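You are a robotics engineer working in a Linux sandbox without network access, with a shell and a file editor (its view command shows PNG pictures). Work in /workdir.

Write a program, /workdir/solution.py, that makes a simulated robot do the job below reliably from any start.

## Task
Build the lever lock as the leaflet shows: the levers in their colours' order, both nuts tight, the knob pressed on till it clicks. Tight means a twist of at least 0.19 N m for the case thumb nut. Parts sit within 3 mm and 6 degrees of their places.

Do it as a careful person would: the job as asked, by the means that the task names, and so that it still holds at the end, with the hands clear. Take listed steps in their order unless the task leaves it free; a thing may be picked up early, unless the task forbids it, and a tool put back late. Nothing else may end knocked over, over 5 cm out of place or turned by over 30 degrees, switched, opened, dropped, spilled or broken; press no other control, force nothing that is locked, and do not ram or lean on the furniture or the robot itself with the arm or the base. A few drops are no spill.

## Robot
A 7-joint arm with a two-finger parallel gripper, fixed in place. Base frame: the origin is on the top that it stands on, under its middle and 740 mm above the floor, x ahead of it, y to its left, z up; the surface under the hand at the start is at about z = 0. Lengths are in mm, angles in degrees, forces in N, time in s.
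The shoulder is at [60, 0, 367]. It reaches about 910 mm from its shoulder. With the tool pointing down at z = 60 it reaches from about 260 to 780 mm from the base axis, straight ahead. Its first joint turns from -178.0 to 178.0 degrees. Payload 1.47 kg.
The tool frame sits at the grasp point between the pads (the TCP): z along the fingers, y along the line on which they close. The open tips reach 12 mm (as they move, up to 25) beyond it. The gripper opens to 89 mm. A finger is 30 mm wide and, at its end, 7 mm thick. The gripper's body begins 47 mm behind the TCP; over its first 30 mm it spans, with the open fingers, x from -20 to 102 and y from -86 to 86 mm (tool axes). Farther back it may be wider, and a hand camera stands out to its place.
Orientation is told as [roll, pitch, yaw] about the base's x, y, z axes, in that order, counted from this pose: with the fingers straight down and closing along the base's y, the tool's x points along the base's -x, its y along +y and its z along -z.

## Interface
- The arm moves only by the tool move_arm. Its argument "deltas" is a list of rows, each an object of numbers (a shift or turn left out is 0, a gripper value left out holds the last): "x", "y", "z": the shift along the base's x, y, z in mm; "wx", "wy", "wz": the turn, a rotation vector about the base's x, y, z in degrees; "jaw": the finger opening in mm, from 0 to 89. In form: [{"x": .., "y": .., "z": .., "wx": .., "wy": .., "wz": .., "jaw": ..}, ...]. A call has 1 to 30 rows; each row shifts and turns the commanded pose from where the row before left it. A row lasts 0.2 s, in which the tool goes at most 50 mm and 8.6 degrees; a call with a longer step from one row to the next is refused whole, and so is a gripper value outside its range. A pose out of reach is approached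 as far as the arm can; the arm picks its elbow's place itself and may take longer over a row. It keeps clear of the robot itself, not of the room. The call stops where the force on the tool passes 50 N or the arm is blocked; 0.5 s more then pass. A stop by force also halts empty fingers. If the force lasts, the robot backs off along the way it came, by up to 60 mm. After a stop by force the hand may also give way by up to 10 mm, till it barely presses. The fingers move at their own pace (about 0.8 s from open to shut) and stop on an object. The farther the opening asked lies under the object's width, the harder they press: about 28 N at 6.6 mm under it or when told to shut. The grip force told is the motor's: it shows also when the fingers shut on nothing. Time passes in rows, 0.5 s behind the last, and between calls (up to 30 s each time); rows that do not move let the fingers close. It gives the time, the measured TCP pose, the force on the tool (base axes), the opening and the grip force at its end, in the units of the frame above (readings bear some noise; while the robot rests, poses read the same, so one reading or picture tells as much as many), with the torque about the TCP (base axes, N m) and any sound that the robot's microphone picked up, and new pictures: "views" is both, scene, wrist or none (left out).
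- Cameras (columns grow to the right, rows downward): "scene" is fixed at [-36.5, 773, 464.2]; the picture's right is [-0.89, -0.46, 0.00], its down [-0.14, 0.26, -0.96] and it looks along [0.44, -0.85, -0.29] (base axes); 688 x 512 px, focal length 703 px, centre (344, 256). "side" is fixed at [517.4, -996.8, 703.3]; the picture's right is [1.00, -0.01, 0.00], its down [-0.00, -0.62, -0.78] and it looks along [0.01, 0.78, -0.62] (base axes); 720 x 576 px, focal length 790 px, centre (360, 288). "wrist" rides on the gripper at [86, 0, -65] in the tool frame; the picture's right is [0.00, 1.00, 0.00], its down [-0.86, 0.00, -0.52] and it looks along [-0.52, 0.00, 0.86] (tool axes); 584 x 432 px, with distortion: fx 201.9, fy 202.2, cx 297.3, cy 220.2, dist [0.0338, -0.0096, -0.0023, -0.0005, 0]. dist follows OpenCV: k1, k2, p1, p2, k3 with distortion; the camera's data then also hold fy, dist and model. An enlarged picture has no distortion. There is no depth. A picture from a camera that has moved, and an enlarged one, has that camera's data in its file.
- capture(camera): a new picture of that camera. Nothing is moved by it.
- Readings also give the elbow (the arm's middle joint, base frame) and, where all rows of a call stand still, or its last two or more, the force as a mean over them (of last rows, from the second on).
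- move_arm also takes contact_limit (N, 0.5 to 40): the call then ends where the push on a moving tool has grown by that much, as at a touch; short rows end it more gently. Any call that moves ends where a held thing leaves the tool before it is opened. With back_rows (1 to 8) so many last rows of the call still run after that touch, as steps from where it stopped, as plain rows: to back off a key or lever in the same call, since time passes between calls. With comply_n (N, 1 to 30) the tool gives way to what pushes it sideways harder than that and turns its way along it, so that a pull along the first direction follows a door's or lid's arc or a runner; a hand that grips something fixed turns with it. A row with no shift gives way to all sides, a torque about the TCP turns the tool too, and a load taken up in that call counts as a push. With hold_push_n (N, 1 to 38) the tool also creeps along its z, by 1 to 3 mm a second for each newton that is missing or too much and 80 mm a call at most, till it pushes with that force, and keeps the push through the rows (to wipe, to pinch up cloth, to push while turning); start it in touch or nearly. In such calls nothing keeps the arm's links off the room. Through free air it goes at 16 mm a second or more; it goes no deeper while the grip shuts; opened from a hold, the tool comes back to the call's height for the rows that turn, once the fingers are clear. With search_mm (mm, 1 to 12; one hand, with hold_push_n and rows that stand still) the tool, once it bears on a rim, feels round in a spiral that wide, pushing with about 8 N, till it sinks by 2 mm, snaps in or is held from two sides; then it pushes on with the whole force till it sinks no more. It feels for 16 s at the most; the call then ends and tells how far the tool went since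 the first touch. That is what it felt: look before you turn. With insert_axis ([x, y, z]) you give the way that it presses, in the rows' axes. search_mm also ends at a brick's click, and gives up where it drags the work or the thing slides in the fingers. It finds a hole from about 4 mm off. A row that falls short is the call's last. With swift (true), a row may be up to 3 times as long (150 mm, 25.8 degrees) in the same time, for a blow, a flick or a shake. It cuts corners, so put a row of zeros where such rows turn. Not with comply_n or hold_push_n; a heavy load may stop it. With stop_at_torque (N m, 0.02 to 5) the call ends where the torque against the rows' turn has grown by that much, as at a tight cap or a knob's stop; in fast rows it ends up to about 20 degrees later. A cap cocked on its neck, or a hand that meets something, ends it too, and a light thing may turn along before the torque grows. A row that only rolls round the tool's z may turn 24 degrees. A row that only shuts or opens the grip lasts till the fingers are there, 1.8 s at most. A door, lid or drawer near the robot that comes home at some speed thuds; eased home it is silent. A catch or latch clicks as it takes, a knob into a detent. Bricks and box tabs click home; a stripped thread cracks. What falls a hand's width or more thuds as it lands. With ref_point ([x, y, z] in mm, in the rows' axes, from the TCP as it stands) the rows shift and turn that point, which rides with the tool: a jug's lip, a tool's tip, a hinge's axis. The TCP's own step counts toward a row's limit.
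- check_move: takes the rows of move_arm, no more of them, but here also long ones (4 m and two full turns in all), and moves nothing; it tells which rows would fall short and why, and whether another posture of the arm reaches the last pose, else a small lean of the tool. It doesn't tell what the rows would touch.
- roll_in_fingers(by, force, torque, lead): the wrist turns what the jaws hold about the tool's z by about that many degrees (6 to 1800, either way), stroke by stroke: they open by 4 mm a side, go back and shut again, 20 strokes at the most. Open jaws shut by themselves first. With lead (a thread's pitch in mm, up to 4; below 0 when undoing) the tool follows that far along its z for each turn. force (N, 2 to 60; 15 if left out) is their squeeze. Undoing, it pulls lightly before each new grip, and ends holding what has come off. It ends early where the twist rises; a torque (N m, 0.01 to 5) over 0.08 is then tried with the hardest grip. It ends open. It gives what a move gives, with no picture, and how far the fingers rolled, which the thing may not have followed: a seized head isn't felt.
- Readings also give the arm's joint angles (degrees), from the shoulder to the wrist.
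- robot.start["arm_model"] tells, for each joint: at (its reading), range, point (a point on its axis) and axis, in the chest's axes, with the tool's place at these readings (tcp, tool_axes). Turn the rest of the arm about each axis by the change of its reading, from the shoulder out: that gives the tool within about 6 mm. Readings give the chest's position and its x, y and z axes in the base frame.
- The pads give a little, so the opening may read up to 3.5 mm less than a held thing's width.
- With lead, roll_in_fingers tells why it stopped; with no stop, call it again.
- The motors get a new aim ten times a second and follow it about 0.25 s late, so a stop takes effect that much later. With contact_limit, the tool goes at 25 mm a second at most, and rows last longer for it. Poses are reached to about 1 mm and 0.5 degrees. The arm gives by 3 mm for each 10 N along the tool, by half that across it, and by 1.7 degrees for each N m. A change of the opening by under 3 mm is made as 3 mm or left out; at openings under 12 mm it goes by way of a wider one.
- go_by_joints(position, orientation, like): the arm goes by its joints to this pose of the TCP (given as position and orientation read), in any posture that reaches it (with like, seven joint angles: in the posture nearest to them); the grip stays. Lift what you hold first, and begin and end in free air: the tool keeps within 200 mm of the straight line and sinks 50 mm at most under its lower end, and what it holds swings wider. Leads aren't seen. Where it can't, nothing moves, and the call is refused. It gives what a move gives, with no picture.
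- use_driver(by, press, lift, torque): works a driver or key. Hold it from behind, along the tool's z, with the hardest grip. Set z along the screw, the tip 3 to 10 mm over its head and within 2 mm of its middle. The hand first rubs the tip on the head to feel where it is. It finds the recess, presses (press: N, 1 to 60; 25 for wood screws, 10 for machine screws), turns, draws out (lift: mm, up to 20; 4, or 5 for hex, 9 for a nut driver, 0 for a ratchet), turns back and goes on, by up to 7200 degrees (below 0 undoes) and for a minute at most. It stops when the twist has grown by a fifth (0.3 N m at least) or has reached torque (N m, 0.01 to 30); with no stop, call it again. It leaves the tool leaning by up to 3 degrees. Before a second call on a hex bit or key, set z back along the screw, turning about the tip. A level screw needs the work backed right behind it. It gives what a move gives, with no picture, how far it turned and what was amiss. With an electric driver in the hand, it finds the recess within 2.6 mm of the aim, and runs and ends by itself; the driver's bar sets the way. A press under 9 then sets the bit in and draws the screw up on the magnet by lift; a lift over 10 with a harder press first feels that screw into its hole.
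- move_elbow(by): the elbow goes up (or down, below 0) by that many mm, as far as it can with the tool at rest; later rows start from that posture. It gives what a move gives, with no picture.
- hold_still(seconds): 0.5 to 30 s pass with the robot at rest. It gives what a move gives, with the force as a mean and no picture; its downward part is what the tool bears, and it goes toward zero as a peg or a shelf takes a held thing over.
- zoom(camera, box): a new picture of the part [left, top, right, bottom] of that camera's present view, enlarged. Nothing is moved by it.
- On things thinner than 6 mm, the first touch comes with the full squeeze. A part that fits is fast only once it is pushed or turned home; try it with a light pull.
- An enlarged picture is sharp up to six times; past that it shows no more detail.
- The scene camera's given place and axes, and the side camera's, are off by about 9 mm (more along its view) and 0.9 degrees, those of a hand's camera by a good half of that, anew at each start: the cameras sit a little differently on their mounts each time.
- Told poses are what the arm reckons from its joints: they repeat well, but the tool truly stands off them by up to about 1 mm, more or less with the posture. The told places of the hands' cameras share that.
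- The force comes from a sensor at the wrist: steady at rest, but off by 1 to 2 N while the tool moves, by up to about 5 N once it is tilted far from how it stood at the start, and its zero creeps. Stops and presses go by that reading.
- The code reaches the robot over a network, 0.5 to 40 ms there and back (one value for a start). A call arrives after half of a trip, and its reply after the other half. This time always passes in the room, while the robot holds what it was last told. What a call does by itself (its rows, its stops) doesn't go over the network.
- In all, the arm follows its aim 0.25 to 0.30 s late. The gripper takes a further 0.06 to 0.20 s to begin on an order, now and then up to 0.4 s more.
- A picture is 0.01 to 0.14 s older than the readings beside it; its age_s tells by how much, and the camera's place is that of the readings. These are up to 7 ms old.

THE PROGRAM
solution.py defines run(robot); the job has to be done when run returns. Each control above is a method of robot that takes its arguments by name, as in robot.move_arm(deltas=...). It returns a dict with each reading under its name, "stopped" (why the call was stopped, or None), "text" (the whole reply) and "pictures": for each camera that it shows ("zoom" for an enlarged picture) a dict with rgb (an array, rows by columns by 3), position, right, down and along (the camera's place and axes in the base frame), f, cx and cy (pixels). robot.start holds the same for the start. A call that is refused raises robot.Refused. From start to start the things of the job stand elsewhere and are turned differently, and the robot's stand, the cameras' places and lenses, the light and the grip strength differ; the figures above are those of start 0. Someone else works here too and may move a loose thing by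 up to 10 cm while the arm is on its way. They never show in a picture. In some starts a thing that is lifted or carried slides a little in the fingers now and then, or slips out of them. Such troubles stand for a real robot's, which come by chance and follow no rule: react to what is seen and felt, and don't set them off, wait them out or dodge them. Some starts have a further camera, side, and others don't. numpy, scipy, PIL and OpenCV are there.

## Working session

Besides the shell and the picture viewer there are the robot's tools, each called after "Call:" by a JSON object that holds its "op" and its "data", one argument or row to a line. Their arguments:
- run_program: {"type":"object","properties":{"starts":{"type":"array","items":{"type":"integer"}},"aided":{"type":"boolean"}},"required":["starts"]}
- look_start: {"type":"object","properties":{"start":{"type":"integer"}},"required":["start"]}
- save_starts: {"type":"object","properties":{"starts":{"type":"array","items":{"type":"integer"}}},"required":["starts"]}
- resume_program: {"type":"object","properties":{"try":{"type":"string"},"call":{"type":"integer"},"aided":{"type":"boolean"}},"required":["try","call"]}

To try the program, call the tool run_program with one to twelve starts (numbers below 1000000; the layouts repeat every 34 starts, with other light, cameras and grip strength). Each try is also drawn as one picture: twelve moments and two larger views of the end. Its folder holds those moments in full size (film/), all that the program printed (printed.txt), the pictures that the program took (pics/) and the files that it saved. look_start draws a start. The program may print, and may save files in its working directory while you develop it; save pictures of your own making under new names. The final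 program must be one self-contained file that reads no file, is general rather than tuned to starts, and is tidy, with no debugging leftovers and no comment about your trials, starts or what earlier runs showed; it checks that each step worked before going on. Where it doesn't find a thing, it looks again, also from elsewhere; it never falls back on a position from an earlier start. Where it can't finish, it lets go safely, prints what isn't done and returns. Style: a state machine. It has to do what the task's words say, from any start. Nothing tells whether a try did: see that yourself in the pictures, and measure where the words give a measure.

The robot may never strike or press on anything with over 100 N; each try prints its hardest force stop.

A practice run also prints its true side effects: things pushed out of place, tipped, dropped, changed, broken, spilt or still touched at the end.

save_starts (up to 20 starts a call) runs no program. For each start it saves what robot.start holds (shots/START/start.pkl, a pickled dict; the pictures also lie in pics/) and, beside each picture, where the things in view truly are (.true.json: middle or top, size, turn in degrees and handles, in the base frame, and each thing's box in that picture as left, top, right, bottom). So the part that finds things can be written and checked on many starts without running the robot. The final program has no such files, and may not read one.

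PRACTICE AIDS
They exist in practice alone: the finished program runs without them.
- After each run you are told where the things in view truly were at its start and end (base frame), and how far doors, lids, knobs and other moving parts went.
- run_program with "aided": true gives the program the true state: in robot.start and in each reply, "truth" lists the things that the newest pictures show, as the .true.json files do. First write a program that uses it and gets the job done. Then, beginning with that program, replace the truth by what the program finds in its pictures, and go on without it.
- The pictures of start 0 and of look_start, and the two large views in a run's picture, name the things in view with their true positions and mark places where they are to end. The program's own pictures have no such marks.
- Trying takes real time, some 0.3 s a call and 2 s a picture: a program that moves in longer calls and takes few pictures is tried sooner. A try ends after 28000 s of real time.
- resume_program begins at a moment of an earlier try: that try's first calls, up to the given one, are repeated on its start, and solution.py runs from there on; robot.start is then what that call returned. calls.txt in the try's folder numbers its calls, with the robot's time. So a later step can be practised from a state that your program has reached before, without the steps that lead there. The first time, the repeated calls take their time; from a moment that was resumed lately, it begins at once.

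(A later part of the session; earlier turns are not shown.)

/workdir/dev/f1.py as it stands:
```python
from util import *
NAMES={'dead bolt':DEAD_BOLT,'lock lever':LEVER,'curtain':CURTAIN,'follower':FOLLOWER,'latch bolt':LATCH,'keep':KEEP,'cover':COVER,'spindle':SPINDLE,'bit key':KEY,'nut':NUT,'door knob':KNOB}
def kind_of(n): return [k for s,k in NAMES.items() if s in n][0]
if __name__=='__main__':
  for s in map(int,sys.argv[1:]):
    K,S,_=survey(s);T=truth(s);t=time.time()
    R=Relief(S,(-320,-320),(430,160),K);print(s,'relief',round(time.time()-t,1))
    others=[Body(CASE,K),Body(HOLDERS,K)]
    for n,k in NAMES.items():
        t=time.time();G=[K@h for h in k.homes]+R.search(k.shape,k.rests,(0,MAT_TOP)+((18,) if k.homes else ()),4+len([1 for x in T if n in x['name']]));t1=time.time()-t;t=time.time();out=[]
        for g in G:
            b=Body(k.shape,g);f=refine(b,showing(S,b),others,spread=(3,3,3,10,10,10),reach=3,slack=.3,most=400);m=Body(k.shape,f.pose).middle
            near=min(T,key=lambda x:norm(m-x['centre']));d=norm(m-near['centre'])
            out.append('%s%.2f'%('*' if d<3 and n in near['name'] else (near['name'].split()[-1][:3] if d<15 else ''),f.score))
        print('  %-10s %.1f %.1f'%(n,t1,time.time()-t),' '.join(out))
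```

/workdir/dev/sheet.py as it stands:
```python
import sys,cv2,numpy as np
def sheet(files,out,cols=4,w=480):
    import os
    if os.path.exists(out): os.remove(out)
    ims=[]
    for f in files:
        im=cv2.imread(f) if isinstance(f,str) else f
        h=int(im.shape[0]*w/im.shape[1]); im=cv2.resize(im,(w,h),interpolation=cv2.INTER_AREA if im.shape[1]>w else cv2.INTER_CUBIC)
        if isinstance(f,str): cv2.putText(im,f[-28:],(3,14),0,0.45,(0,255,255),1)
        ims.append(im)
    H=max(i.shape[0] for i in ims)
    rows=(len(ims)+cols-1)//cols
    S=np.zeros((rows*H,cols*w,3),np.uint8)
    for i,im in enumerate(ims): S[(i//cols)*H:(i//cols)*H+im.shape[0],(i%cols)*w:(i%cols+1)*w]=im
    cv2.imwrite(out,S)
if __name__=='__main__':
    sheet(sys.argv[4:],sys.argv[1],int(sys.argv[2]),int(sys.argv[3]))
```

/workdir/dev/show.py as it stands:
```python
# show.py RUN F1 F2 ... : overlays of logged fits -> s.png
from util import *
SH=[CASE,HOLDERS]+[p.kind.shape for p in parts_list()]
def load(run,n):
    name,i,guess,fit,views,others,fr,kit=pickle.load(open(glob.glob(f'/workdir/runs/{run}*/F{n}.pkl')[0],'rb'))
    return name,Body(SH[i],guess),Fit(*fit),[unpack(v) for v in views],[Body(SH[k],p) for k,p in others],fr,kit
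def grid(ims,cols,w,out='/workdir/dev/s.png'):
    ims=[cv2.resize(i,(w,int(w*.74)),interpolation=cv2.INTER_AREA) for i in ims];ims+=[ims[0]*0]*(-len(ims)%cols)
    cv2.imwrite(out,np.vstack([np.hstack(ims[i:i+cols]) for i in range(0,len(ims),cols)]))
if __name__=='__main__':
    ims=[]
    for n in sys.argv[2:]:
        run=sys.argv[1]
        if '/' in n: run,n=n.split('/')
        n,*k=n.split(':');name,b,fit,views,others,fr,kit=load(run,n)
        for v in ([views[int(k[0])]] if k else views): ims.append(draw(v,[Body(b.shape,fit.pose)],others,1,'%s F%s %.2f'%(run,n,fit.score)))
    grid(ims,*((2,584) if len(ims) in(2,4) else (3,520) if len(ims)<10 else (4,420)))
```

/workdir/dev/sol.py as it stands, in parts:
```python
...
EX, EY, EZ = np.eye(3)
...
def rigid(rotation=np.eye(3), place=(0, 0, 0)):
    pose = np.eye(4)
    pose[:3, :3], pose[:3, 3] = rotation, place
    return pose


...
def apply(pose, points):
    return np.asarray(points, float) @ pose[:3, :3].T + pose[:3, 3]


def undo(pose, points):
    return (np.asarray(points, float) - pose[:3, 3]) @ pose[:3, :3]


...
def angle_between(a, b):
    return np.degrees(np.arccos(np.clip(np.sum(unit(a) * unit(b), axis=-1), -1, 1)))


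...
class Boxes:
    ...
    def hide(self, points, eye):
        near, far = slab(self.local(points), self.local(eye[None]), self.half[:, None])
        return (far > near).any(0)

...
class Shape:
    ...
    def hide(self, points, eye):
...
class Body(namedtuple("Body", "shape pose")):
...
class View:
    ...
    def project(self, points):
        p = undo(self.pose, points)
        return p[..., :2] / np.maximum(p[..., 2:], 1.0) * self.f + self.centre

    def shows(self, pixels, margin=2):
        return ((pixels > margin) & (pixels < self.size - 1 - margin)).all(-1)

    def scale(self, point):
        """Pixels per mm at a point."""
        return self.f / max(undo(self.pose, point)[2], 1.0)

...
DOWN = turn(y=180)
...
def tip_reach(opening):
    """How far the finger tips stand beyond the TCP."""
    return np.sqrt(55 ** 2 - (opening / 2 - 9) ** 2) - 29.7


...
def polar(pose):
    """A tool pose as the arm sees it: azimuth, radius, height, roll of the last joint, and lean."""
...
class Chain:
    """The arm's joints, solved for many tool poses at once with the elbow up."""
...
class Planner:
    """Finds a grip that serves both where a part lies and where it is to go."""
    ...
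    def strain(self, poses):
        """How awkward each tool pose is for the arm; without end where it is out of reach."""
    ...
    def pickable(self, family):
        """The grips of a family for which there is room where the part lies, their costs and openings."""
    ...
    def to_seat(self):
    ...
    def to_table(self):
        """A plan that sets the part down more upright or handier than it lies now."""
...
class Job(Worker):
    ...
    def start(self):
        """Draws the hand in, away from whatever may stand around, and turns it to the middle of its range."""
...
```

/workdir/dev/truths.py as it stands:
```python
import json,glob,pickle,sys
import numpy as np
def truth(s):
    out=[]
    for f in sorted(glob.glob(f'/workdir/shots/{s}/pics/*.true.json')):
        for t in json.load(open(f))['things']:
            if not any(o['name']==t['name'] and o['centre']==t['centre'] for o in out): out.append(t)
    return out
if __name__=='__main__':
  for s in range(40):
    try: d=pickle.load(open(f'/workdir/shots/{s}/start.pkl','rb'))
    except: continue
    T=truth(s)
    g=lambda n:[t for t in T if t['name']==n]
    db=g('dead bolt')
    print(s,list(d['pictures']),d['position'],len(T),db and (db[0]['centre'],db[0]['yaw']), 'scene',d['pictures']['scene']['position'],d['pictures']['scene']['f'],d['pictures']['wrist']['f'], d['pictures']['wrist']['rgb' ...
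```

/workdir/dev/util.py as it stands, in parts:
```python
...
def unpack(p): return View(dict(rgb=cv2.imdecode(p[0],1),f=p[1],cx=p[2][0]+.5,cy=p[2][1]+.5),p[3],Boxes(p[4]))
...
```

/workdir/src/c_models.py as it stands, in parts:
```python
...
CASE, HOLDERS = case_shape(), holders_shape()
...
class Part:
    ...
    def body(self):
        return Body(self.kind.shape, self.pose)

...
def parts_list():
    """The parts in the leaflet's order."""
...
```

```bash
cd /workdir && cat dev/t_log.py dev/build.py dev/p1.py; cat dev/S dev/L; cat src/b_solids.py | sed -n 95,264p
```

```text
# ---- development tail: logs states and calls, saves overlays and resumable states
import pickle,time,traceback,os
STOP=globals().get('STOP');RESUME=globals().get('RESUME');LOG=open('log.txt','w');CALLS=[0];JOB=[None]
def log(*a): print(*a,file=LOG,flush=True)
def r1(v,n=1): return str(np.round(np.asarray(v,float),n).tolist()).replace(', ',' ')
def pack(v): return (cv2.imencode('.jpg',v.rgb,[1,97])[1],v.f,v.centre,v.pose,v.screens.items)
class Spy:
    def __init__(s,r):
        s.r=r;s.start=r.start;s.Refused=r.Refused
        if RESUME:
            now=r.hold_still(seconds=.5);_,s.state,d=min(RESUME,key=lambda x:abs(x[0]+1.5-now['time_s']));d=pickle.loads(d);d['pictures']['wrist']['rgb']=np.zeros(d['pictures']['wrist']['rgb'],np.uint8);s.start={**now,**d}
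        pickle.dump({k:s.start[k] if k!='pictures' else dict(wrist=s.start[k]['wrist']) for k in('arm_model','pictures','chest position')},open('start.pkl','wb'))
    def __getattr__(s,n):
        def call(**k):
            CALLS[0]+=1;o=getattr(s.r,n)(**k)
            if n=='check_move':
                if 'every row is in reach' not in o['text']: log('    #%d CHECK'%CALLS[0],o['text'][:200])
            elif n!='zoom':
                j=JOB[0];d=k.get('deltas',[]);tot=[sum(r.get(a,0) for r in d) for a in 'xyz']
                p=undo(j.kit,o['position']) if j.kit is not None else o['position']
                log('    #%d t%.0f %s n%d d%s %s-> %s F%s M%s w%.1f'%(CALLS[0],o['time_s'],n[:6],len(d),r1(tot),''.join('%s=%s '%(a[:7],b) for a,b in k.items() if a not in('deltas','position','orientation','like')),r1(p),r1(o['ft_force']),r1(o['wrist_torque'],2),o['width'])+(' j'+r1(o['joint angles'],0).replace('.0','') if n=='move_elbow' or CALLS[0]<6 else ''),(o['stopped'] or '').replace('the force on the tool changed by as much as was asked','TOUCH'),*['%s:%s'%(a,b) for a,b in o.items() if a not in s.start and a not in('stopped','text','pictures','truth') and 'mean' not in a and 'joints allow' not in a])
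                for l in o['text'].split('\n'):
                    if any(w in l.lower() for w in('sound','heard','click','thud','crack','leant')): log('      SOUND',l[:150])
                if o['stopped'] and not os.path.exists('stop.txt'): open('stop.txt','w').write(o['text'])
            return o
        return call
FITS=[]
_mv=Arm.move
def mv(s,*p,**k):
    o=_mv(s,*p,**k);j=JOB[0]
    if o and p and j.kit is not None: log('      miss',r1((s.tool-p[-1])[:3,3]@j.kit[:3,:3]))
    return o
Arm.move=mv
def spy_fit(name):
    f=globals()[name]
    def g(*a,**k):
        o=f(*a,**k);j=JOB[0]
        if name=='best_fit':
            if a[5]>.25: return o
            body,views,others=Body(a[0].shape,a[1][0]),a[2],a[3]
        else: body,views,others=a[0],a[1] if isinstance(a[1],list) else [a[1]],a[2]
        fr=a[3] if name=='fit_in_hand' else j.kit
        d=step_between(body.pose,o.pose,body.shape.middle);d=np.r_[d[:3]@fr[:3,:3],d[3:]@fr[:3,:3]]
        log('  F%d %s %s score %.2f seen %d moved %s at %s tilt %.1f'%(len(FITS),name,j.part and j.part.name,o.score,o.seen,r1(d),r1(apply(inverse(j.kit)@o.pose,body.shape.middle)),angle_between(o.pose[:3,2],EZ)))
        shapes=[CASE,HOLDERS]+[p.kind.shape for p in j.parts]
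        pickle.dump((name,shapes.index(body.shape),body.pose,o,[pack(v) for v in views],[(shapes.index(b.shape),b.pose) for b in others],fr,j.kit) if 0 else (name,shapes.index(body.shape),body.pose,tuple(o),[pack(v) for v in views],[(shapes.index(b.shape),b.pose) for b in others],fr,j.kit),open('F%d.pkl'%len(FITS),'wb'));FITS.append(1)
        return o
    globals()[name]=g
for n in('best_fit','fit_in_hand','fit_in_seat'): spy_fit(n)
_ck=Worker.check_kit
def ck(s,p):
    k=s.kit;o=_ck(s,p);log('  kit moved' if s.held is not None else '  kit seen',r1((apply(o,undo(k,p))-p)@k[:3,:3],2),'PUSHED' if s.kit is not k else '(none)' if o is k else '');return o
Worker.check_kit=ck
_sp=sight_parts
def sight_parts(parts,stations,fixed,kit,th):
    o=_sp(parts,stations,fixed,kit,th);pickle.dump((kit,None,[[pack(v) for v in s] for s in stations]),open('survey%d.pkl'%JOB[0].surveys,'wb'))
    for k in dict.fromkeys(p.kind for p in parts): log('  sight',[p.name for p in parts if p.kind is k][0],' '.join('%.2f@%d,%d'%(f.score,*undo(kit,Body(k.shape,f.pose).middle)[:2]) for kk,f in o if kk is k)[:150])
    return o
def run(robot):
    robot=Spy(robot);job=JOB[0]=Job(robot);state=job.start;states={};t0=time.time();trail=[]
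    if RESUME:
        CALLS[0],job.kit,job.arm.mount,P,job.surveys=pickle.loads(robot.state);state=job.next_part;CALLS[0]+=1
        for p,(q,d) in zip(job.parts,P): p.pose,p.done,p.fast=q,d,d
        job.arm.chain.kit=job.kit
    while state:
        n=state.__name__
        if n=='next_part':
            states[CALLS[0]]=pickle.dumps((CALLS[0],job.kit,job.arm.mount,[(p.pose,p.done) for p in job.parts],job.surveys));pickle.dump(states,open('states.pkl','wb'))
            if STOP and any(p.done and p.name==STOP for p in job.parts): state=job.finish;continue
        log('==',n,job.part and job.part.name,'call',CALLS[0],'real %d'%(time.time()-t0))
        if n=='approach':
            pl=job.plan;a,b=polar(job.part.pose@pl.grip),polar(pl.target@pl.grip)
            log('  plan %s cost %.1f w%d/%d tip %s pick r%d roll %d lean %d,%d  end r%d roll %d lean %d,%d tilt %d'%('seat' if pl.seating else 'TABLE',pl.cost,pl.width,pl.opening,r1(apply(pl.grip,(0,0,tip_reach(pl.width)))),*a[[1,3,4,5]],*b[[1,3,4,5]],angle_between(pl.target[:3,2],EZ)))
        if n=='report':
            k=job.kit;print('kit',r1(k[:3,3]),round(heading(k[:3,0]),1)) if k is not None else 0
        try: state=state()
        except (Failure,robot.Refused) as f:
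            log('!! FAILURE',f);state=job.after(f)
        except Exception: log(traceback.format_exc());print(traceback.format_exc()[-600:]);break
# build.py [VAR=value ...] [resume=RUNDIR:CALL] [tail.py ...]
import glob,sys,pickle
src=''.join(open(f).read() for f in sorted(glob.glob('/workdir/src/*.py')))
open('/workdir/dev/sol.py','w').write(src)
for f in sys.argv[1:]:
    if f.startswith('resume='):
        import re;R=[]
        for item in f[7:].split(','):
            d,c=item.split(':');d=glob.glob('/workdir/runs/%s*'%d)[0];S=pickle.load(open(d+'/states.pkl','rb'));c=max(S) if c=='last' else int(c)
            st=pickle.load(open(d+'/start.pkl' if glob.glob(d+'/start.pkl') else '/workdir/shots/%s/start.pkl'%re.search(r'start(\d+)',d)[1],'rb'));w=dict(st['pictures']['wrist']);w['rgb']=w['rgb'].shape
            t=[float(m[2]) for m in re.finditer(r'#(\d+) t(\d+)',open(d+'/log.txt').read()) if int(m[1])<=c][-1]
            R.append((t,S[c],pickle.dumps(dict(arm_model=st['arm_model'],pictures=dict(wrist=w),**{'chest position':st['chest position']}))));print(d,c,t)
        src+='\nRESUME=%r\n'%R
    elif '=' in f: src+='\n%s=%r\n'%tuple(f.split('=',1))
    else: src+='\n\n'+open('/workdir/dev/'+f).read()
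open('/workdir/solution.py','w').write(src)
compile(src,'solution.py','exec');print(len(src.splitlines()),'lines')
# offline planning test from the true layouts
from util import *
from f1 import kind_of
def world(s):
    K,S,_=survey(s);T=truth(s);parts=parts_list();R=Relief(S,(-320,-320),(430,160),K);others=[Body(CASE,K),Body(HOLDERS,K)];used=[]
    for p in parts:
        t=[t for t in T if kind_of(t['name']) is p.kind and (p.kind is not LEVER or t['name'].split()[0]==p.name.split()[0]) and t not in used][0];used.append(t)
        c=undo(K,t['centre']);G=[K@h for h in p.kind.homes]+Relief(S,c[:2]-10,c[:2]+10,K).search(p.kind.shape,p.kind.rests,(0,11,18),3)
        F=[best_fit(p.kind,g,showing(S,Body(p.kind.shape,g)),others,.3) for g in G if norm(Body(p.kind.shape,g).middle-t['centre'])<20]
        f=max(F,key=lambda f:f.score);p.pose=f.pose
        print(p.name[:6],'%.2f/%.1f/%d:%d'%(f.score,norm(p.body.middle-t['centre']),angle_between(f.pose[:3,2],EZ),t['tilt']),end=' ')
    print();return K,[p.pose for p in parts]
def show(pl,part):
    if not pl: return 'none'
    a,b=polar(part.pose@pl.grip),polar(pl.target@pl.grip);tip=apply(pl.grip,(0,0,tip_reach(pl.width)))
    return 'cost %.1f w%d/%d tip %s pick r%d roll %d lean %d,%d  end r%d roll %d lean %d,%d tilt %d'%(pl.cost,pl.width,pl.opening,tip.round(1),*a[[1,3,4,5]],*b[[1,3,4,5]],angle_between(pl.target[:3,2],EZ))
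if __name__=='__main__':
  import os
  names=sys.argv[1].split(',')
  for s in map(int,sys.argv[2:]):
    f=f'w{s}.pkl'
    if not os.path.exists(f): pickle.dump(world(s),open(f,'wb'))
    K,P=pickle.load(open(f,'rb'));parts=parts_list();chain=Chain(pickle.load(open(f'../shots/{s}/start.pkl','rb')))
    for p,q in zip(parts,P): p.pose=q
    for p in parts:
        if names==['all'] or any(n in p.name for n in names):
          for k in range(4):
            t=time.time();pl=Planner(chain,K,[Body(CASE,K),Body(HOLDERS,K)]+[o.body for o in parts if o is not p],p);a=pl.to_seat()
            if a and a.cost<6: print(s,'%-12s %.1fs'%(p.name,time.time()-t),show(a,p));break
            b=pl.to_table();print(s,'%-12s %.1fs'%(p.name,time.time()-t),'(seat %s) TABLE'%(a and round(a.cost,1)),show(b,p))
            if not b: break
            up=p.kind.shape.settled(b.target[2,:3]);Q=aligning(b.target[:3,:3]@up+1e-9,EZ);Q=nudged(b.target,np.r_[0,0,0,rotation_vector(Q)],Body(p.kind.shape,b.target).middle)
            p.pose=shift(z=Body(p.kind.shape,b.target).hull[:,2].min()-Body(p.kind.shape,Q).hull[:,2].min())@Q
        p.pose=K@p.seat
#!/usr/bin/env python3
# S RUN : per part: looks(e) picks(p) insertion tries(i) surveys(S) table(T) failures(!), lowest scores
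import sys,glob,re
for d in sorted(glob.glob('/workdir/runs/%s*'%sys.argv[1])):
    out={};cur='-';real=0
    try: L=open(d+'/log.txt').read().splitlines()
    except: continue
    for l in L:
        m=re.match(r'== (\w+) (.*) call (\d+) real (\d+)',l)
        if m:
            st,p,c,real=m.groups()
            if st!='next_part': cur=p.replace(' lever','').replace(' bolt','')[:6]
            out[cur]=out.get(cur,'')+{'survey':'S','inspect':'e','pick':'p','park':'P','set_down':'T','tighten':'t','press':'k'}.get(st,'')
        elif l.startswith('  kit moved'): out[cur]+='i'
        elif l.startswith('!!'): out[cur]+='!%s '%c
        elif l.startswith('Traceback'): out[cur]+='CRASH'
    print(d.split('/')[-1],'real',real,' '.join('%s:%s'%(k,v) for k,v in out.items() if v not in('epi','S','','epit','epik') ))
#!/bin/bash
# L RUN : fits, plans and failures ; L RUN a b : everything between two calls
f=$(ls -d /workdir/runs/$1*|head -1)/log.txt
if [ -z "$2" ]; then grep -E '^  (F[0-9]|plan|kit)|^!!|== (survey|finish)|Trace|Error' $f | sed 's/best_fit //; s/fit_in_//; s/score //; s/moved //' | cut -c1-150
else awk -v a=$2 -v b=$3 '/^    #/{n=substr($1,2)+0} /^==/{n=$(NF-2)} n>=a&&n<=b' $f | sed 's/move_a //; s/contact=/c=/;s/^ *//' | cut -c1-${4:-170}; fi
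            if radius > 0:
                out = self.spokes(radius)
                rows.append(edge_rows(self.axis + out * radius + EZ * z, np.cross(EZ, out), out * a[0] + EZ * a[1],
                                      out * b[0] + EZ * b[1], angle_between(a, b) > CREASE))
        self.edges = np.vstack(rows)

    @staticmethod
    def spokes(radius, step=SAMPLE):
        angles = np.linspace(0, 2 * np.pi, max(12, round(2 * np.pi * radius / step)), endpoint=False)
        return lift(np.c_[np.cos(angles), np.sin(angles)])

    @cached_property
    def section(self):
        return Section([np.c_[np.where(self.profile[:, 0] > 0, self.profile[:, 0], -2), self.profile[:, 1]]])

    def depth(self, points):
        return self.section.depth(np.c_[norm((points - self.axis)[:, :2]), points[:, 2]])

    def skin(self, step):
        rings = np.vstack([walk(self.profile, step=step)[0], self.profile])
        return np.vstack([self.axis + self.spokes(r, step) * r + EZ * z for r, z in rings if r > 0.2])


def block(x0, x1, y0, y1, z0, z1, trust=1.0):
    return Prism(rectangle(x0, x1, y0, y1), z0, z1, trust=trust)


def pin(x, y, radius, z0, z1, tip, taper):
    return Lathe([(0, z0), (radius, z0), (radius, z1 - taper), (tip, z1), (0, z1)], x, y)


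def tube(x, y, inner, outer, z0, z1):
    return Lathe([(inner, z0), (outer, z0), (outer, z1), (inner, z1)], x, y)


class Shape:
    """A rigid body made of solids. It tells which of its edges a camera sees and what it hides."""

    def __init__(self, *solids, clear=(), cell=0.5):
        self.solids, self.opaque, self.cell = (*solids, *clear), solids, cell
        self.rims = np.vstack([lift(s.rims, s.trust) for s in self.solids if s.trust])

    @cached_property
    def edges(self):
        """The solids' edges, less those where two solids join flush."""
        e = np.vstack([lift(s.edges, s.trust) for s in self.solids if s.trust])
        a, b = e[:, 6:9], e[:, 9:12]
        beside_a, beside_b, beyond = (np.any([s.depth(e[:, :3] + 0.4 * way) > 0 for s in self.solids], 0)
                                      for way in (a - b, b - a, a + b))
        return e[(beside_a == beside_b) | beyond | (e[:, 12] == 0)]

    @cached_property
    def skin(self):
        return np.vstack([s.skin(2.0) for s in self.solids])

    @cached_property
    def fine_skin(self):
        return np.float32(np.vstack([s.skin(0.7) for s in self.solids]))

    @cached_property
    def hull(self):
        return self.skin[ConvexHull(self.skin).vertices]

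    @cached_property
    def middle(self):
        return (self.hull.min(0) + self.hull.max(0)) / 2

    @cached_property
    def half(self):
        return self.hull.max(0) - self.middle

    @cached_property
    def radius(self):
        return norm(self.hull - self.middle).max()

    @cached_property
    def core(self):
        """Voxels that lie well inside the body, its clear solids aside."""
        low = self.middle - self.half
        core = np.zeros((2 * self.half / self.cell).astype(int) + 1, bool)
        for solid in self.opaque:
            skin = solid.skin(2.0)
            first, last = ((skin.min(0) - low) / self.cell).astype(int), ((skin.max(0) - low) / self.cell).astype(int)
            last = np.minimum(last, np.array(core.shape) - 1)
            sheet = lattice(*(np.arange(first[i], last[i] + 1) for i in range(2)))
            for k in range(first[2], last[2] + 1):
                inside = solid.depth(low + (lift(sheet, k) + 0.5) * self.cell) > 0.9 * self.cell
                core[sheet[inside, 0], sheet[inside, 1], k] = True
        return core

    @cached_property
    def marrow(self):
        """Points spread evenly through the body."""
        cells = np.argwhere(self.core)
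        return self.middle - self.half + (np.random.default_rng(0).choice(cells, 4000) + 0.5) * self.cell

    @cached_property
    def balance(self):
        return self.marrow.mean(0)

    def settled(self, up):
        """The direction that ends pointing up if the body is let go on a level top with this one up."""
        ring = Lathe.spokes(1) * 0.03 + EZ
        while True:
            trials = np.vstack([up, unit(ring @ aligning(EZ, up + 1e-6 * EX)[:3, :3].T)])
            best = ((self.balance - self.hull) @ trials.T).max(0).argmin()
            if best == 0:
                return up
            up = trials[best]

    def holds(self, points):
        cells = np.floor((points - self.middle + self.half) / self.cell).astype(int)
        kept = np.clip(cells, 0, np.array(self.core.shape) - 1)
        return self.core[kept[..., 0], kept[..., 1], kept[..., 2]] & (kept == cells).all(-1)

    def hide(self, points, eye):
        near, far = slab(points - self.middle, eye - self.middle, self.half)
        hidden = np.zeros(len(points), bool)
        rays = np.flatnonzero(far > near)
        if len(rays):
            way = eye - points[rays]
            count = int(((far - near)[rays] * norm(way)).max() / (2.5 * self.cell)) + 2
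            at = near[rays, None] + (far - near)[rays, None] * np.linspace(0, 1, count)
            hidden[rays] = self.holds(points[rays, None] + at[..., None] * way[:, None]).any(1)
        return hidden

    def contour(self, eye, most=None):
        """Points on the creases and rims that face the eye, their directions and their weights."""
        e = self.edges
        ray = eye - e[:, :3]
        a, b = np.sum(ray * e[:, 6:9], 1) > 0, np.sum(ray * e[:, 9:12], 1) > 0
        e = e[(a != b) | (a & (e[:, 12] > 0))]
        points, along, weight = [e[:, :3]], [e[:, 3:6]], [e[:, 13]]
        x, y, radius, z, outward, upward, trust = self.rims.T
        off = np.maximum(np.hypot(eye[0] - x, eye[1] - y), 1e-6)
        cosine = (outward * radius + upward * (z - eye[2])) / (outward * off)
        ok = np.abs(cosine) < 1
        for side in (1, -1):
            angle = (np.arctan2(eye[1] - y, eye[0] - x) + side * np.arccos(np.clip(cosine, -1, 1)))[ok]
            out = np.c_[np.cos(angle), np.sin(angle)]
            points.append(lift(np.c_[x, y][ok] + out * radius[ok, None], z[ok]))
            along.append(unit(np.cross(lift(out * outward[ok, None], upward[ok]), eye - points[-1])))
            weight.append(trust[ok])
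        points, along, weight = np.vstack(points), np.vstack(along), np.concatenate(weight)
        weight = weight * norm(np.cross(along, unit(eye - points)))
        keep = np.flatnonzero(weight > 0.1)
        if most and len(keep) > most:
            keep = keep[np.linspace(0, len(keep) - 1, most).astype(int)]
        keep = keep[~self.hide(points[keep], eye)]
        return points[keep], along[keep], weight[keep]


class Body(namedtuple("Body", "shape pose")):
    def hide(self, points, eye):
        return self.shape.hide(undo(self.pose, points), undo(self.pose, eye))

    @property
    def middle(self):
        return apply(self.pose, self.shape.middle)

    @property
    def hull(self):
        return apply(self.pose, self.shape.hull)

    def clashes(self, other):
        """Whether two bodies run well into each other."""
        if norm(self.middle - other.middle) > self.shape.radius + other.shape.radius:
            return False
        return any(a.shape.holds(undo(a.pose, apply(b.pose, b.shape.marrow[:800]))).mean() > 0.03
                   for a, b in ((self, other), (other, self)))
```

```bash
cd /workdir && cat src/d_vision.py; dev/S 021_start6; dev/S 021_start14
```

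```text
# ------------------------------------------------------------------------------------------------ vision

Fit = namedtuple("Fit", "pose score seen")     # score: how much of the model's edges the pictures bear out


def camera_pose(picture):
    axes = np.c_[picture["right"], picture["down"], picture["along"]]
    return rigid(Rotation.from_matrix(axes).as_matrix(), picture["position"])


def sample(image, pixels, fill=0):
    pixels = np.float32(pixels)
    return cv2.remap(image, pixels[..., 0], pixels[..., 1], cv2.INTER_LINEAR, borderValue=(fill,) * 4)


def slopes_of(image, blur):
    image = cv2.GaussianBlur(np.float32(image), (0, 0), blur)
    return cv2.Sobel(image, -1, 1, 0, scale=1 / 8), cv2.Sobel(image, -1, 0, 1, scale=1 / 8)


def evened(weight, directions):
    """Weights under which the many points of a long straight edge count for less."""
    angle = np.arctan2(directions[:, 1], directions[:, 0])
    return weight / (np.cos(angle[:, None] - np.arange(12) * np.pi / 12) ** 16
                     @ np.bincount(np.int32(np.round(angle * 12 / np.pi)) % 12, weight, 12) + 0.1 * weight.sum()) ** 0.7


class View:
    """A picture without distortion, its camera's pose, and the boxes that stood in the way."""

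    def __init__(self, picture, pose, screens=None):
        self.rgb, self.pose, self.screens = picture["rgb"], pose, screens
        self.f, self.centre = picture["f"], np.array([picture["cx"], picture["cy"]]) - 0.5
        self.size = np.array(self.rgb.shape[1::-1])

    @property
    def eye(self):
        return self.pose[:3, 3]

    def project(self, points):
        p = undo(self.pose, points)
        return p[..., :2] / np.maximum(p[..., 2:], 1.0) * self.f + self.centre

    def shows(self, pixels, margin=2):
        return ((pixels > margin) & (pixels < self.size - 1 - margin)).all(-1)

    def scale(self, point):
        """Pixels per mm at a point."""
        return self.f / max(undo(self.pose, point)[2], 1.0)

    @cached_property
    def slopes(self):
        return slopes_of(self.rgb, 0.8)

    @cached_property
    def unscreened(self):
        """A mask of the pixels that the fingers leave free."""
        mask = np.ones(self.rgb.shape[:2], np.uint8)
        for corners in self.screens.corners():
            cv2.fillConvexPoly(mask, cv2.convexHull(np.int32(np.clip(self.project(corners), -9999, 9999))), 0)
        return cv2.erode(mask, np.ones((5, 5)), borderValue=0)

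    def contour(self, body, others=(), most=None):
        """The visible edge points of a body, with their weights, their pixels and the edges' normals there."""
        points, along, weight = body.shape.contour(undo(body.pose, self.eye), most)
        points = apply(body.pose, points)
        pixels = self.project(points)
        keep = self.shows(pixels)
        for other in (*others, self.screens):
            if other is not None and keep.any():
                keep[keep] = ~other.hide(points[keep], self.eye)
        points, pixels = points[keep], pixels[keep]
        along = self.project(points + 0.1 * along[keep] @ body.pose[:3, :3].T) - pixels
        return points, weight[keep], pixels, unit(along) @ [[0, 1], [-1, 0]]

    def edges_across(self, pixels, normals, reach, count=4):
        """The offsets and strengths (0 to 1) of the best edges on a line across each point."""
        offsets = np.arange(-reach - 1, reach + 2)
        line = pixels[:, None] + offsets[:, None] * normals[:, None]
        gx, gy = (sample(slope, line) for slope in self.slopes)
        nx, ny = normals[:, 0, None, None], normals[:, 1, None, None]
        across, along = norm(gx * nx + gy * ny), norm(gy * nx - gx * ny)
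        left, mid, right = across[:, :-2], across[:, 1:-1], across[:, 2:]
        strongest = cv2.dilate(across, np.ones((1, 7)))[:, 1:-1]
        peak = (mid > left) & (mid >= right) & (mid > 0.5 * strongest)
        strength = np.maximum(mid - 1.5 * along[:, 1:-1] - 0.8, 0) * peak
        offset = offsets[1:-1] + 0.5 * (right - left) / np.maximum(2 * mid - left - right, 1e-6) * peak
        best = np.argsort(-strength, 1)[:, :count]
        strength = np.take_along_axis(strength, best, 1)
        return np.take_along_axis(offset, best, 1), strength / (strength + 5)

    def motion(self, points, normals):
        """How far each edge point moves across its edge, in pixels, as it shifts by 1 mm along x, y and z."""
        p = undo(self.pose, points)
        local = np.c_[normals, -np.sum(normals * p[:, :2], 1) / p[:, 2]] * (self.f / p[:, 2:])
        return local @ self.pose[:3, :3].T


def refine(body, views, others=(), spread=(3, 3, 3, 5, 5, 5), frame=np.eye(4), reach=3.0, slack=0.15, most=900):
    """Fits a body's pose to the edges in the views.

    spread is how far the pose may be off, along and about the axes of frame; reach is how far from the
    model an edge is sought, and slack how far the views may disagree, both in mm.
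    """
    shape, pose = body
    axes = np.kron(np.eye(2), frame[:3, :3])
    prior = axes @ np.diag(1 / np.square(spread)) @ axes.T
    score = seen = 0.0
    rounds = np.geomspace(reach, min(reach, 4 * slack), 4 if reach > 1.5 else 2)
    for wide, narrow in zip(rounds, np.r_[rounds[1:], 2 * slack]):
        pivot = apply(pose, shape.middle)
        rows = []
        for view in views:
            points, weight, pixels, normals = view.contour(Body(shape, pose), others, most)
            if len(points) < 8:
                continue
            motion = view.motion(points, normals)
            scale = norm(motion)[:, None]
            offset, strength = view.edges_across(pixels, normals, int(np.clip(wide * np.median(scale), 3, 45)))
            slope = np.c_[motion, np.radians(np.cross(points - pivot, motion))] / scale
            even = evened(weight, normals)
            rows.append(np.c_[slope, offset / scale, strength, weight, np.maximum(slack, 0.7 / scale),
                              even * weight.sum() / even.sum()])
        if not rows:
            return Fit(pose, 0.0, 0.0)
        slope, offset, strength, weight, blur, even = np.split(np.vstack(rows), (6, 10, 14, 15, 16), axis=1)
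        weight = weight[:, 0]
        back = step_between(pose, body.pose, shape.middle)
        step = np.zeros(6)
        for width in np.geomspace(wide / 2, narrow / 2, 6):
            width = np.maximum(width, blur)
            belief = strength * np.exp(-0.5 * np.square((offset - (slope @ step)[:, None]) / width))
            share = belief / (belief.sum(1, keepdims=True) + 0.15)
            worth = weight * min(0.3, 40 * len(rows) / weight.sum()) / np.square(width[:, 0])
            step = np.linalg.solve(slope.T @ (slope * (worth * share.sum(1))[:, None]) + prior,
                                   slope.T @ (worth * (share * offset).sum(1)) + prior @ back)
        pose = nudged(pose, step, pivot)
        match = strength * np.exp(-0.5 * np.square((offset - (slope @ step)[:, None]) / (1.5 * blur)))
        score, seen = match.max(1) @ even[:, 0] / weight.sum(), weight.sum()
    return Fit(pose, score, seen)
021_start6 real 483 dead:eeSepi red:eSepi follow:e!332 e!341 e!351 e!360 e!370 e!379 e!389 e!398 
021_start14 real 531 follow:ep!260 Sepi curtai:Se!391 e!401 e!411 e!421 e!431 e!441 e!451 
```

```bash
cd /workdir && cat dev/util.py | head -40; cat > dev/off.py <<'E'
# offline state of a run: load(run, call)
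from util import *
import glob
def load(run,call=None):
    d=glob.glob('/workdir/runs/%s'%run)[0];S=pickle.load(open(d+'/states.pkl','rb'));call=call or max(S)
    _,kit,mount,P,_=pickle.loads(S[call]);parts=parts_list()
    for p,(q,dn) in zip(parts,P): p.pose,p.done,p.fast=q,dn,dn
    chain=Chain(pickle.load(open(d+'/start.pkl','rb')));chain.kit=kit
    return chain,kit,parts
def others(kit,parts,p): return [Body(CASE,kit),Body(HOLDERS,kit)]+[o.body for o in parts if o is not p and o.pose is not None]
def show(pl,part):
    if not pl: return 'none'
    a,b=polar(part.pose@pl.grip),polar(pl.target@pl.grip);tip=apply(pl.grip,(0,0,tip_reach(pl.width)))
    return 'cost %.1f w%d/%d tip %s pick r%d roll %d lean %d,%d  end r%d roll %d lean %d,%d tilt %d'%(pl.cost,pl.width,pl.opening,tip.round(1),*a[[1,3,4,5]],*b[[1,3,4,5]],angle_between(pl.target[:3,2],EZ))
E
dev/L 021_start6 | tail -12; dev/L 021_start14 | tail -8; cd dev; cat > /tmp/a.py <<'E'
from off import *
for run in('021_start6','021_start14'):
    chain,kit,parts=load(run);p=next(p for p in parts if not p.done)
    print(p.name,p.body.middle,polar(rigid(place=p.body.middle)@DOWN)[:3],p.pose[:3,:3].round(2))
    pl=Planner(chain,kit,others(kit,parts,p),p)
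    print(len(pl.families),sum(len(pl.pickable(f)[0])>0 for c,f in pl.families))
    for c,f in pl.families[:60]:
        if len(pl.pickable(f)[0]): print(round(c,2),len(pl.pickable(f)[0]),polar(p.pose@pl.pickable(f)[0][0]).round(),pl.strain(p.pose@pl.pickable(f)[0][:3]))
    print(show(pl.to_seat(),p),show(pl.to_table(),p))
E
PYTHONPATH=. python3 /tmp/a.py
```

```text
import pickle,glob,cv2,time,sys
from sol import *
from sheet import sheet
from truths import truth
def unpack(p): return View(dict(rgb=cv2.imdecode(p[0],1),f=p[1],cx=p[2][0]+.5,cy=p[2][1]+.5),p[3],Boxes(p[4]))
def last(s,f='survey.pkl'): return sorted(glob.glob(f'/workdir/runs/*_start{s}/{f}'))[-1]
def survey(s):
    d=pickle.load(open(last(s),'rb'))
    return d[0],[[unpack(p) for p in st] for st in d[2] if st],{k:[unpack(p) for p in v] for k,v in (d[3] if len(d)>3 else {}).items()}
def draw(view,bodies=(),others=(),z=1,text=''):
    im=cv2.resize(view.rgb[...,::-1],None,fx=z,fy=z,interpolation=cv2.INTER_CUBIC)
    for b in bodies:
        _,w,px,n=view.contour(b,others)
        for q in px: cv2.circle(im,tuple(int(v) for v in (q+.5)*z*16-8),int(14*z),(255,0,255),-1,cv2.LINE_AA,4)
    cv2.putText(im,text,(4,26),0,.8,(255,255,0),2)
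    return im
!! FAILURE no grip was found for the follower
  F36 follower 0.62 seen 268 [-0.2 -0.3 -0.0 -0.4 0.4 -0.1] at [364.2 -61.9 7.6] tilt 90.1
!! FAILURE no grip was found for the follower
  F37 follower 0.67 seen 275 [0.2 0.3 -0.0 0.2 -0.3 0.2] at [364.4 -61.6 7.5] tilt 89.7
!! FAILURE no grip was found for the follower
  F38 follower 0.64 seen 268 [-0.2 -0.2 0.1 -0.2 0.3 -0.2] at [364.2 -61.8 7.7] tilt 90.1
!! FAILURE no grip was found for the follower
  F39 follower 0.67 seen 275 [0.2 0.3 0.2 0.2 -0.3 0.1] at [364.4 -61.5 7.9] tilt 89.7
!! FAILURE no grip was found for the follower
  F40 follower 0.63 seen 268 [-0.2 -0.2 0.3 -0.2 0.3 -0.1] at [364.2 -61.7 8.1] tilt 90.1
!! FAILURE no grip was found for the follower
== finish follower call 401 real 483
!! FAILURE no grip was found for the curtain
  F48 curtain 0.50 seen 111 [0.2 -0.1 -0.3 -1.0 -3.0 -2.2] at [49.3 -22.9 41.8] tilt 88.5
  kit seen [-0.16 0.07 0.12] 
!! FAILURE no grip was found for the curtain
  F49 curtain 0.59 seen 106 [-0.4 0.2 0.3 0.0 2.5 1.8] at [48.9 -22.7 42.2] tilt 88.5
  kit seen [-0.04 0.02 -0.07] 
!! FAILURE no grip was found for the curtain
== finish curtain call 454 real 530Traceback (most recent call last):
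  File "/tmp/a.py", line 1, in <module>
    from off import *
  File "/workdir/dev/off.py", line 2, in <module>
    from util import *
  File "/workdir/dev/util.py", line 1, in <module>
    import pickle,glob,cv2,time,sys
ModuleNotFoundError: No module named 'cv2'
```

```bash
cd /workdir/dev && echo $PYTHONPATH; cp /tmp/a.py a_.py; python3 a_.py; cd ..; dev/L 021_start14 | grep -n -A12 "survey curtain" | head -40; grep sight runs/021_start14/log.txt | grep curt; python3 dev/show.py 021_start14 48 48:1 49; cat runs/021_start14/printed.txt | head; ls runs/021_start14 | head -80
```

```text
follower [ 658.8820663  -511.56604832    8.17646115] [-40.5040072  787.6290695    8.17646115] [[ 0.02  0.08  1.  ]
 [ 0.24  0.97 -0.08]
 [-0.97  0.24 -0.  ]]
41 0
none none
curtain [ 498.03496898 -226.65346525   42.12489283] [-27.35850763 493.20018994  42.12489283] [[-0.4  -0.6   0.69]
 [ 0.41  0.56  0.72]
 [-0.82  0.57  0.03]]
151 0
none none
63:== survey curtain call 348 real 446
64-  F43 curtain 0.46 seen 168 [-1.7 0.1 -10.0 -4.6 -1.9 0.8] at [61.3 -24.1 51.8] tilt 94.7
65-  kit seen [-0.18 0.05 -0.12] 
66-!! FAILURE no grip was found for the curtain
67-  F44 curtain 0.56 seen 107 [-0.1 0.9 -3.1 -175.1 -0.1 5.0] at [61.2 -23.2 48.7] tilt 90.1
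68-  kit seen [-0.15 0.0 0.32] 
69-!! FAILURE no grip was found for the curtain
70-  F45 curtain 0.43 seen 127 [0.0 0.4 0.8 1.8 -1.8 0.9] at [61.2 -22.8 49.4] tilt 88.2
71-  kit seen [-0.06 -0.39 0.07] 
72-!! FAILURE no grip was found for the curtain
73-  F46 curtain 0.54 seen 89 [-2.0 -0.8 -5.0 176.4 -0.5 29.1] at [59.2 -23.6 44.4] tilt 90.6
74-  kit seen [-0.05 -0.09 0.22] 
75-!! FAILURE no grip was found for the curtain
  sight curtain 
  sight curtain 0.38@117,-135 0.32@25,-25 0.31@100,-135 0.26@96,-17
  sight curtain 0.63@63,-24 0.45@312,-175
Trouble: the follower slipped out of the fingers
Trouble: no grip was found for the curtain
Trouble: no grip was found for the curtain
Trouble: no grip was found for the curtain
Trouble: no grip was found for the curtain
Trouble: no grip was found for the curtain
Trouble: no grip was found for the curtain
Trouble: no grip was found for the curtain
kit [479.4 -176.1 -0.1] -44.9
Not done: curtain, latch bolt, keep, cover, first nut, second nut, spindle, knob, key
F0.pkl
F1.pkl
F10.pkl
F11.pkl
F12.pkl
F13.pkl
F14.pkl
F15.pkl
F16.pkl
F17.pkl
F18.pkl
F19.pkl
F2.pkl
F20.pkl
F21.pkl
F22.pkl
F23.pkl
F24.pkl
F25.pkl
F26.pkl
F27.pkl
F28.pkl
F29.pkl
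F3.pkl
F30.pkl
F31.pkl
F32.pkl
F33.pkl
F34.pkl
F35.pkl
F36.pkl
F37.pkl
F38.pkl
F39.pkl
F4.pkl
F40.pkl
F41.pkl
F42.pkl
F43.pkl
F44.pkl
F45.pkl
F46.pkl
F47.pkl
F48.pkl
F49.pkl
F5.pkl
F6.pkl
F7.pkl
F8.pkl
F9.pkl
calls.txt
film
film.png
log.txt
pics
printed.txt
solution.py
start.pkl
states.pkl
stop.txt
survey0.pkl
survey1.pkl
survey2.pkl
```

View /workdir/dev/s.png

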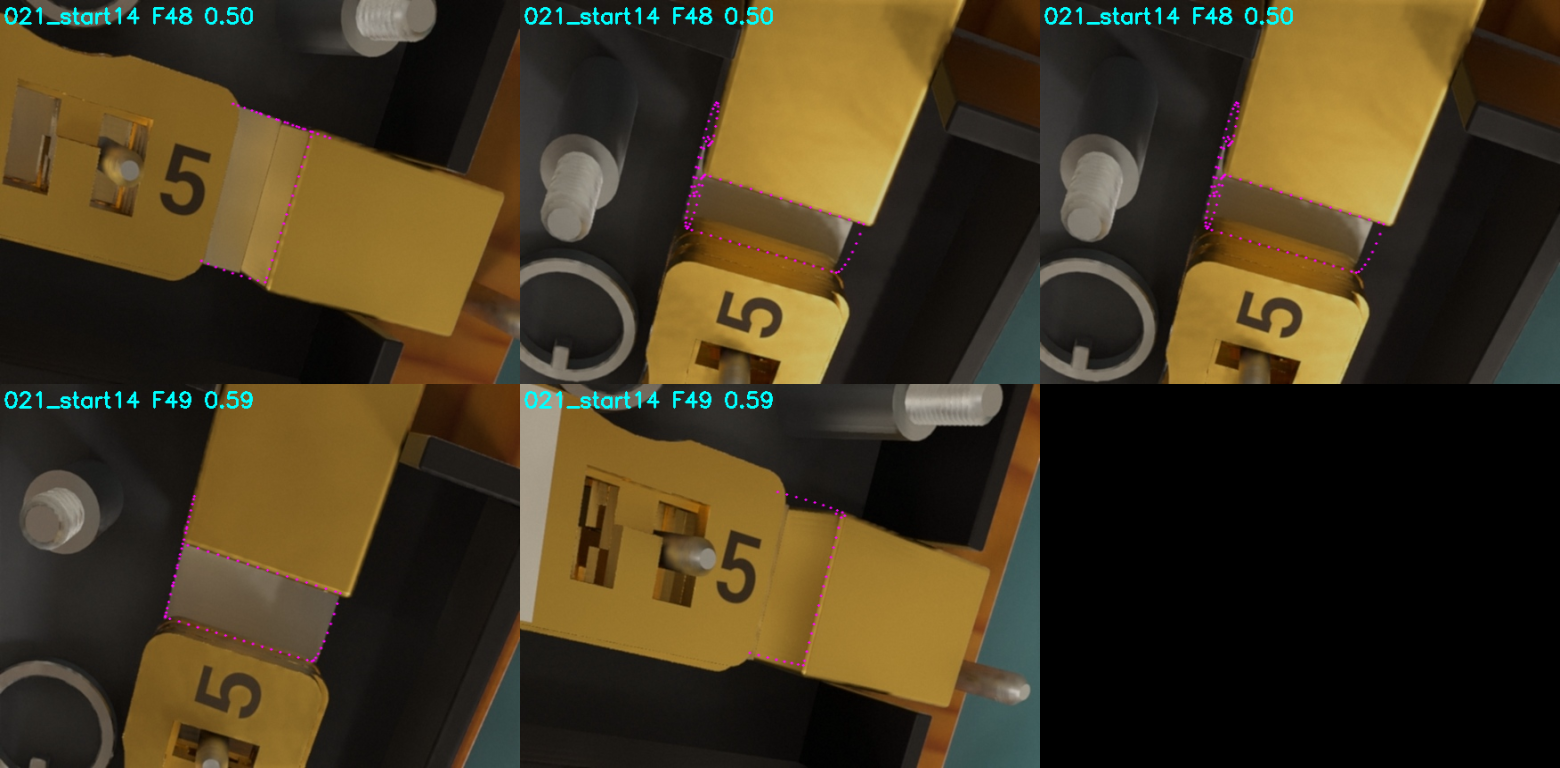

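```bash
cd /workdir && dev/L 021_start14 | sed -n 30,66p; grep -E "sight" runs/021_start14/log.txt; cd dev; python3 -c "
from truths import truth
from off import *
chain,kit,parts=load('021_start14')
for t in truth(14): print(t['name'],undo(kit,t['centre']).round(),t['tilt'])"
```

```text
  kit [-0.09 -0.2 0.41] 
  F21 seat green lever 0.61 seen 208 [-0.4 -0.4 0.2 -0.2 -0.3 1.0] at [4.6 -24.4 44.7] tilt 0.4
  F22 blue lever 0.59 seen 515 [0.2 0.3 -0.1 0.1 0.0 -0.6] at [-251.2 -120.5 21.1] tilt 0.0
  plan seat cost 2.3 w28/36 tip [51.0 0.0 -5.0] pick r202 roll 14 lean 0,0  end r475 roll 18 lean 0,0 tilt 0
  plan seat cost 3.1 w28/36 tip [51.0 0.0 -4.3] pick r206 roll 13 lean 2,9  end r479 roll 17 lean 3,9 tilt 0
  F23 hand blue lever 0.55 seen 186 [-0.2 0.1 0.0 0.1 -0.0 -0.1] at [-252.0 -119.9 38.1] tilt 0.2
  F24 hand blue lever 0.64 seen 184 [-0.0 0.0 0.0 -0.1 -0.1 -0.0] at [5.1 -24.5 93.7] tilt 0.1
  F25 hand blue lever 0.64 seen 188 [-0.0 -0.2 0.0 0.0 -0.1 0.0] at [5.5 -23.9 65.4] tilt 0.1
  kit [-0.23 -0.01 0.58] 
  F26 seat blue lever 0.60 seen 212 [-0.3 -0.8 0.2 -0.1 -0.2 0.1] at [4.7 -24.8 47.7] tilt 0.3
  F27 white lever 0.54 seen 544 [0.3 0.0 -0.2 -0.0 -0.0 0.2] at [-251.0 -4.6 21.1] tilt 0.0
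  plan seat cost 2.9 w28/36 tip [51.0 0.0 -3.0] pick r257 roll 40 lean 0,0  end r475 roll 18 lean 0,0 tilt 0
  F28 hand white lever 0.62 seen 200 [-0.3 0.5 0.0 -0.3 -0.1 0.1] at [-251.3 -5.2 36.1] tilt 0.3
  F29 hand white lever 0.68 seen 198 [-0.1 0.2 -0.2 -0.0 -0.1 -0.1] at [4.8 -23.8 89.6] tilt 0.2
  F30 hand white lever 0.68 seen 197 [-0.0 0.1 -0.1 0.1 -0.0 -0.1] at [5.1 -24.0 65.2] tilt 0.3
  kit [-0.28 -0.11 0.53] 
  F31 seat white lever 0.55 seen 223 [-0.4 0.1 0.3 -0.1 0.2 0.8] at [4.6 -23.9 50.8] tilt 0.2
  F32 follower 0.67 seen 286 [0.1 0.1 -0.1 0.0 0.1 0.2] at [220.9 -75.3 24.7] tilt 0.0
  plan seat cost 1.0 w20/31 tip [-0.0 0.0 6.7] pick r650 roll -80 lean 0,0  end r431 roll -61 lean 0,0 tilt 0
  F33 hand follower 0.65 seen 108 [-0.0 -0.0 0.1 0.5 -0.0 0.0] at [220.3 -75.6 37.0] tilt 0.5
!! FAILURE the follower slipped out of the fingers
== survey follower call 262 real 373
  F34 follower 0.24 seen 184 [-10.2 11.2 2.9 26.1 9.3 -88.1] at [107.0 -124.6 80.8] tilt 96.6
  F35 follower 0.28 seen 159 [-11.3 -4.1 -0.3 107.5 -104.8 -32.9] at [14.5 -29.5 59.3] tilt 91.0
  F36 follower 0.23 seen 161 [-8.7 6.0 4.2 -18.8 -21.4 -89.0] at [91.9 -129.6 76.1] tilt 89.7
  F37 follower 0.31 seen 168 [-14.7 -5.6 -1.9 -9.5 -24.5 2.3] at [82.1 -23.3 59.2] tilt 81.9
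  F38 follower 0.61 seen 286 [0.3 0.1 -0.5 -0.0 0.0 0.7] at [184.4 -50.3 24.6] tilt 0.0
  plan seat cost 1.0 w20/31 tip [-0.0 0.0 6.7] pick r622 roll -52 lean 0,0  end r431 roll -61 lean 0,0 tilt 0
  F39 hand follower 0.70 seen 97 [-0.1 0.4 -0.3 -0.3 0.1 -0.0] at [183.8 -50.3 37.0] tilt 0.3
  F40 hand follower 0.69 seen 99 [0.1 0.1 -0.2 -0.1 -0.1 -0.4] at [-42.3 25.9 84.5] tilt 0.1
  F41 hand follower 0.68 seen 88 [0.1 -0.2 -0.0 0.2 -0.3 -0.4] at [-41.5 25.8 56.2] tilt 0.4
  kit [0.48 -0.27 0.35] 
  F42 seat follower 0.71 seen 106 [0.6 0.0 0.2 -0.1 0.2 -0.7] at [-41.4 26.0 46.7] tilt 0.2
== survey curtain call 348 real 446
  F43 curtain 0.46 seen 168 [-1.7 0.1 -10.0 -4.6 -1.9 0.8] at [61.3 -24.1 51.8] tilt 94.7
  kit seen [-0.18 0.05 -0.12] 
!! FAILURE no grip was found for the curtain
  sight dead bolt 0.69@-149,-81
  sight red lever 0.69@-251,-4 0.67@-251,-62 0.65@-251,111 0.62@-251,53 0.60@-251,-120
  sight follower 0.52@220,-75 0.43@228,-67 0.41@212,-67 0.39@220,-59
  sight curtain 
  sight latch bolt 0.50@-176,48 0.32@-176,16
  sight keep 0.49@229,-196 0.39@320,-80
  sight cover 0.66@237,69
  sight first nut 0.72@-8,-289 0.64@-104,-123 0.40@-4,-279
  sight spindle 0.60@45,-120
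  sight knob 0.52@299,-57
  sight key 0.57@110,-120
  sight follower 0.60@184,-50
  sight curtain 0.38@117,-135 0.32@25,-25 0.31@100,-135 0.26@96,-17
  sight latch bolt 0.66@-176,48
  sight keep 0.63@229,-195
  sight cover 0.68@237,69 0.68@237,69
  sight first nut 0.80@-104,-124 0.77@-8,-289
  sight spindle 0.63@45,-120 0.60@45,-120
  sight knob 0.67@299,-57
  sight key 0.56@110,-120 0.55@110,-120
  sight curtain 0.63@63,-24 0.45@312,-175
  sight latch bolt 0.63@-176,48
  sight keep 0.63@229,-195
  sight cover 0.51@237,69 0.50@237,70 0.41@237,70
  sight first nut 0.76@-104,-123 0.75@-8,-289
  sight spindle 0.62@45,-119 0.60@45,-119
  sight knob 0.61@299,-57
  sight key 0.60@110,-120 0.59@110,-120
dead bolt [-148.  -81.   31.] 0
red lock lever [-251.   54.   21.] 0
yellow lock lever [-251.  -62.   21.] 0
green lock lever [-250.  112.   21.] 0
blue lock lever [-251. -120.   21.] 0
white lock lever [-251.   -4.   21.] 0
key curtain [ 313. -175.    9.] 90
latch follower [221. -75.  25.] 0
latch bolt [-175.   49.   20.] 0
bolt keep [ 231. -195.   22.] 7
clear lock cover [239.  70.  27.] 0
knob spindle [  46. -119.   41.] 0
bit key [ 111. -119.   53.] 0
case thumb nut [  -8. -289.    7.] 0
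case thumb nut [-104. -123.   18.] 0
door knob [301. -57.  33.] 0
```

```bash
cd /workdir/dev && cat f4.py | head -50; cat > a_.py <<'E'
from off import *
ims=[]
for n in range(3):
    kit,_,S=pickle.load(open('../runs/021_start14/survey%d.pkl'%n,'rb'));S=[[unpack(p) for p in s] for s in S]
    c=apply(kit,(313,-175,9))
    for i,s in enumerate(S):
        for v in s:
            p=v.project(c)
            if v.shows(p,10) and not v.screens.hide(c[None],v.eye)[0]:
                h=int(30*v.scale(c));im=cv2.getRectSubPix(v.rgb,(2*h,2*h),tuple(map(float,p)))[...,::-1];im=cv2.resize(im,(240,240),interpolation=cv2.INTER_CUBIC)
                cv2.putText(im,'%d.%d %.1f'%(n,i,v.scale(c)),(4,20),0,.6,(255,255,0),2);ims.append(im)
ims+=[ims[0]*0]*(-len(ims)%6)
cv2.imwrite('s.png',np.vstack([np.hstack(ims[i:i+6]) for i in range(0,len(ims),6)]))
E
python3 a_.py
```

```text
# f4.py RUN:name ... : raw relief candidates of one kind
from show import *
from f1 import kind_of
for a in sys.argv[1:]:
    run,name=a.split(':');f=sorted(glob.glob(f'../runs/{run}/survey*.pkl'))[0];s=int(run.split('start')[1])%34
    d=pickle.load(open(f,'rb'));K=d[0];S=[[unpack(p) for p in st] for st in d[2] if st];fixed=[Body(CASE,K),Body(HOLDERS,K)]
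    t=max([t for t in truth(s) if name in t['name']],key=lambda t:t['tilt']);c=np.array(t['centre'],float);k=kind_of(t['name'])
    R=Relief(S,(-320,-320),(430,160),K);out=[]
    for i,g in enumerate(R.search(k.shape,k.rests,(0,MAT_TOP),25)):
        b=Body(k.shape,g);near=norm((b.middle-c)[:2])<15
        if near or i<8:
            f=best_fit(k,[g],showing(S,b),fixed,K,.3);out.append('%s%d:%d,%d/%d>%.2f'%('*' if near else '',i,*undo(K,b.middle)[:2],angle_between(g[:3,2],EZ),f.score)+('(%s t%d)'%((Body(k.shape,f.pose).middle-c).round(),angle_between(f.pose[:3,2],EZ)) if near else ''))
    print(a,' '.join(out))
```

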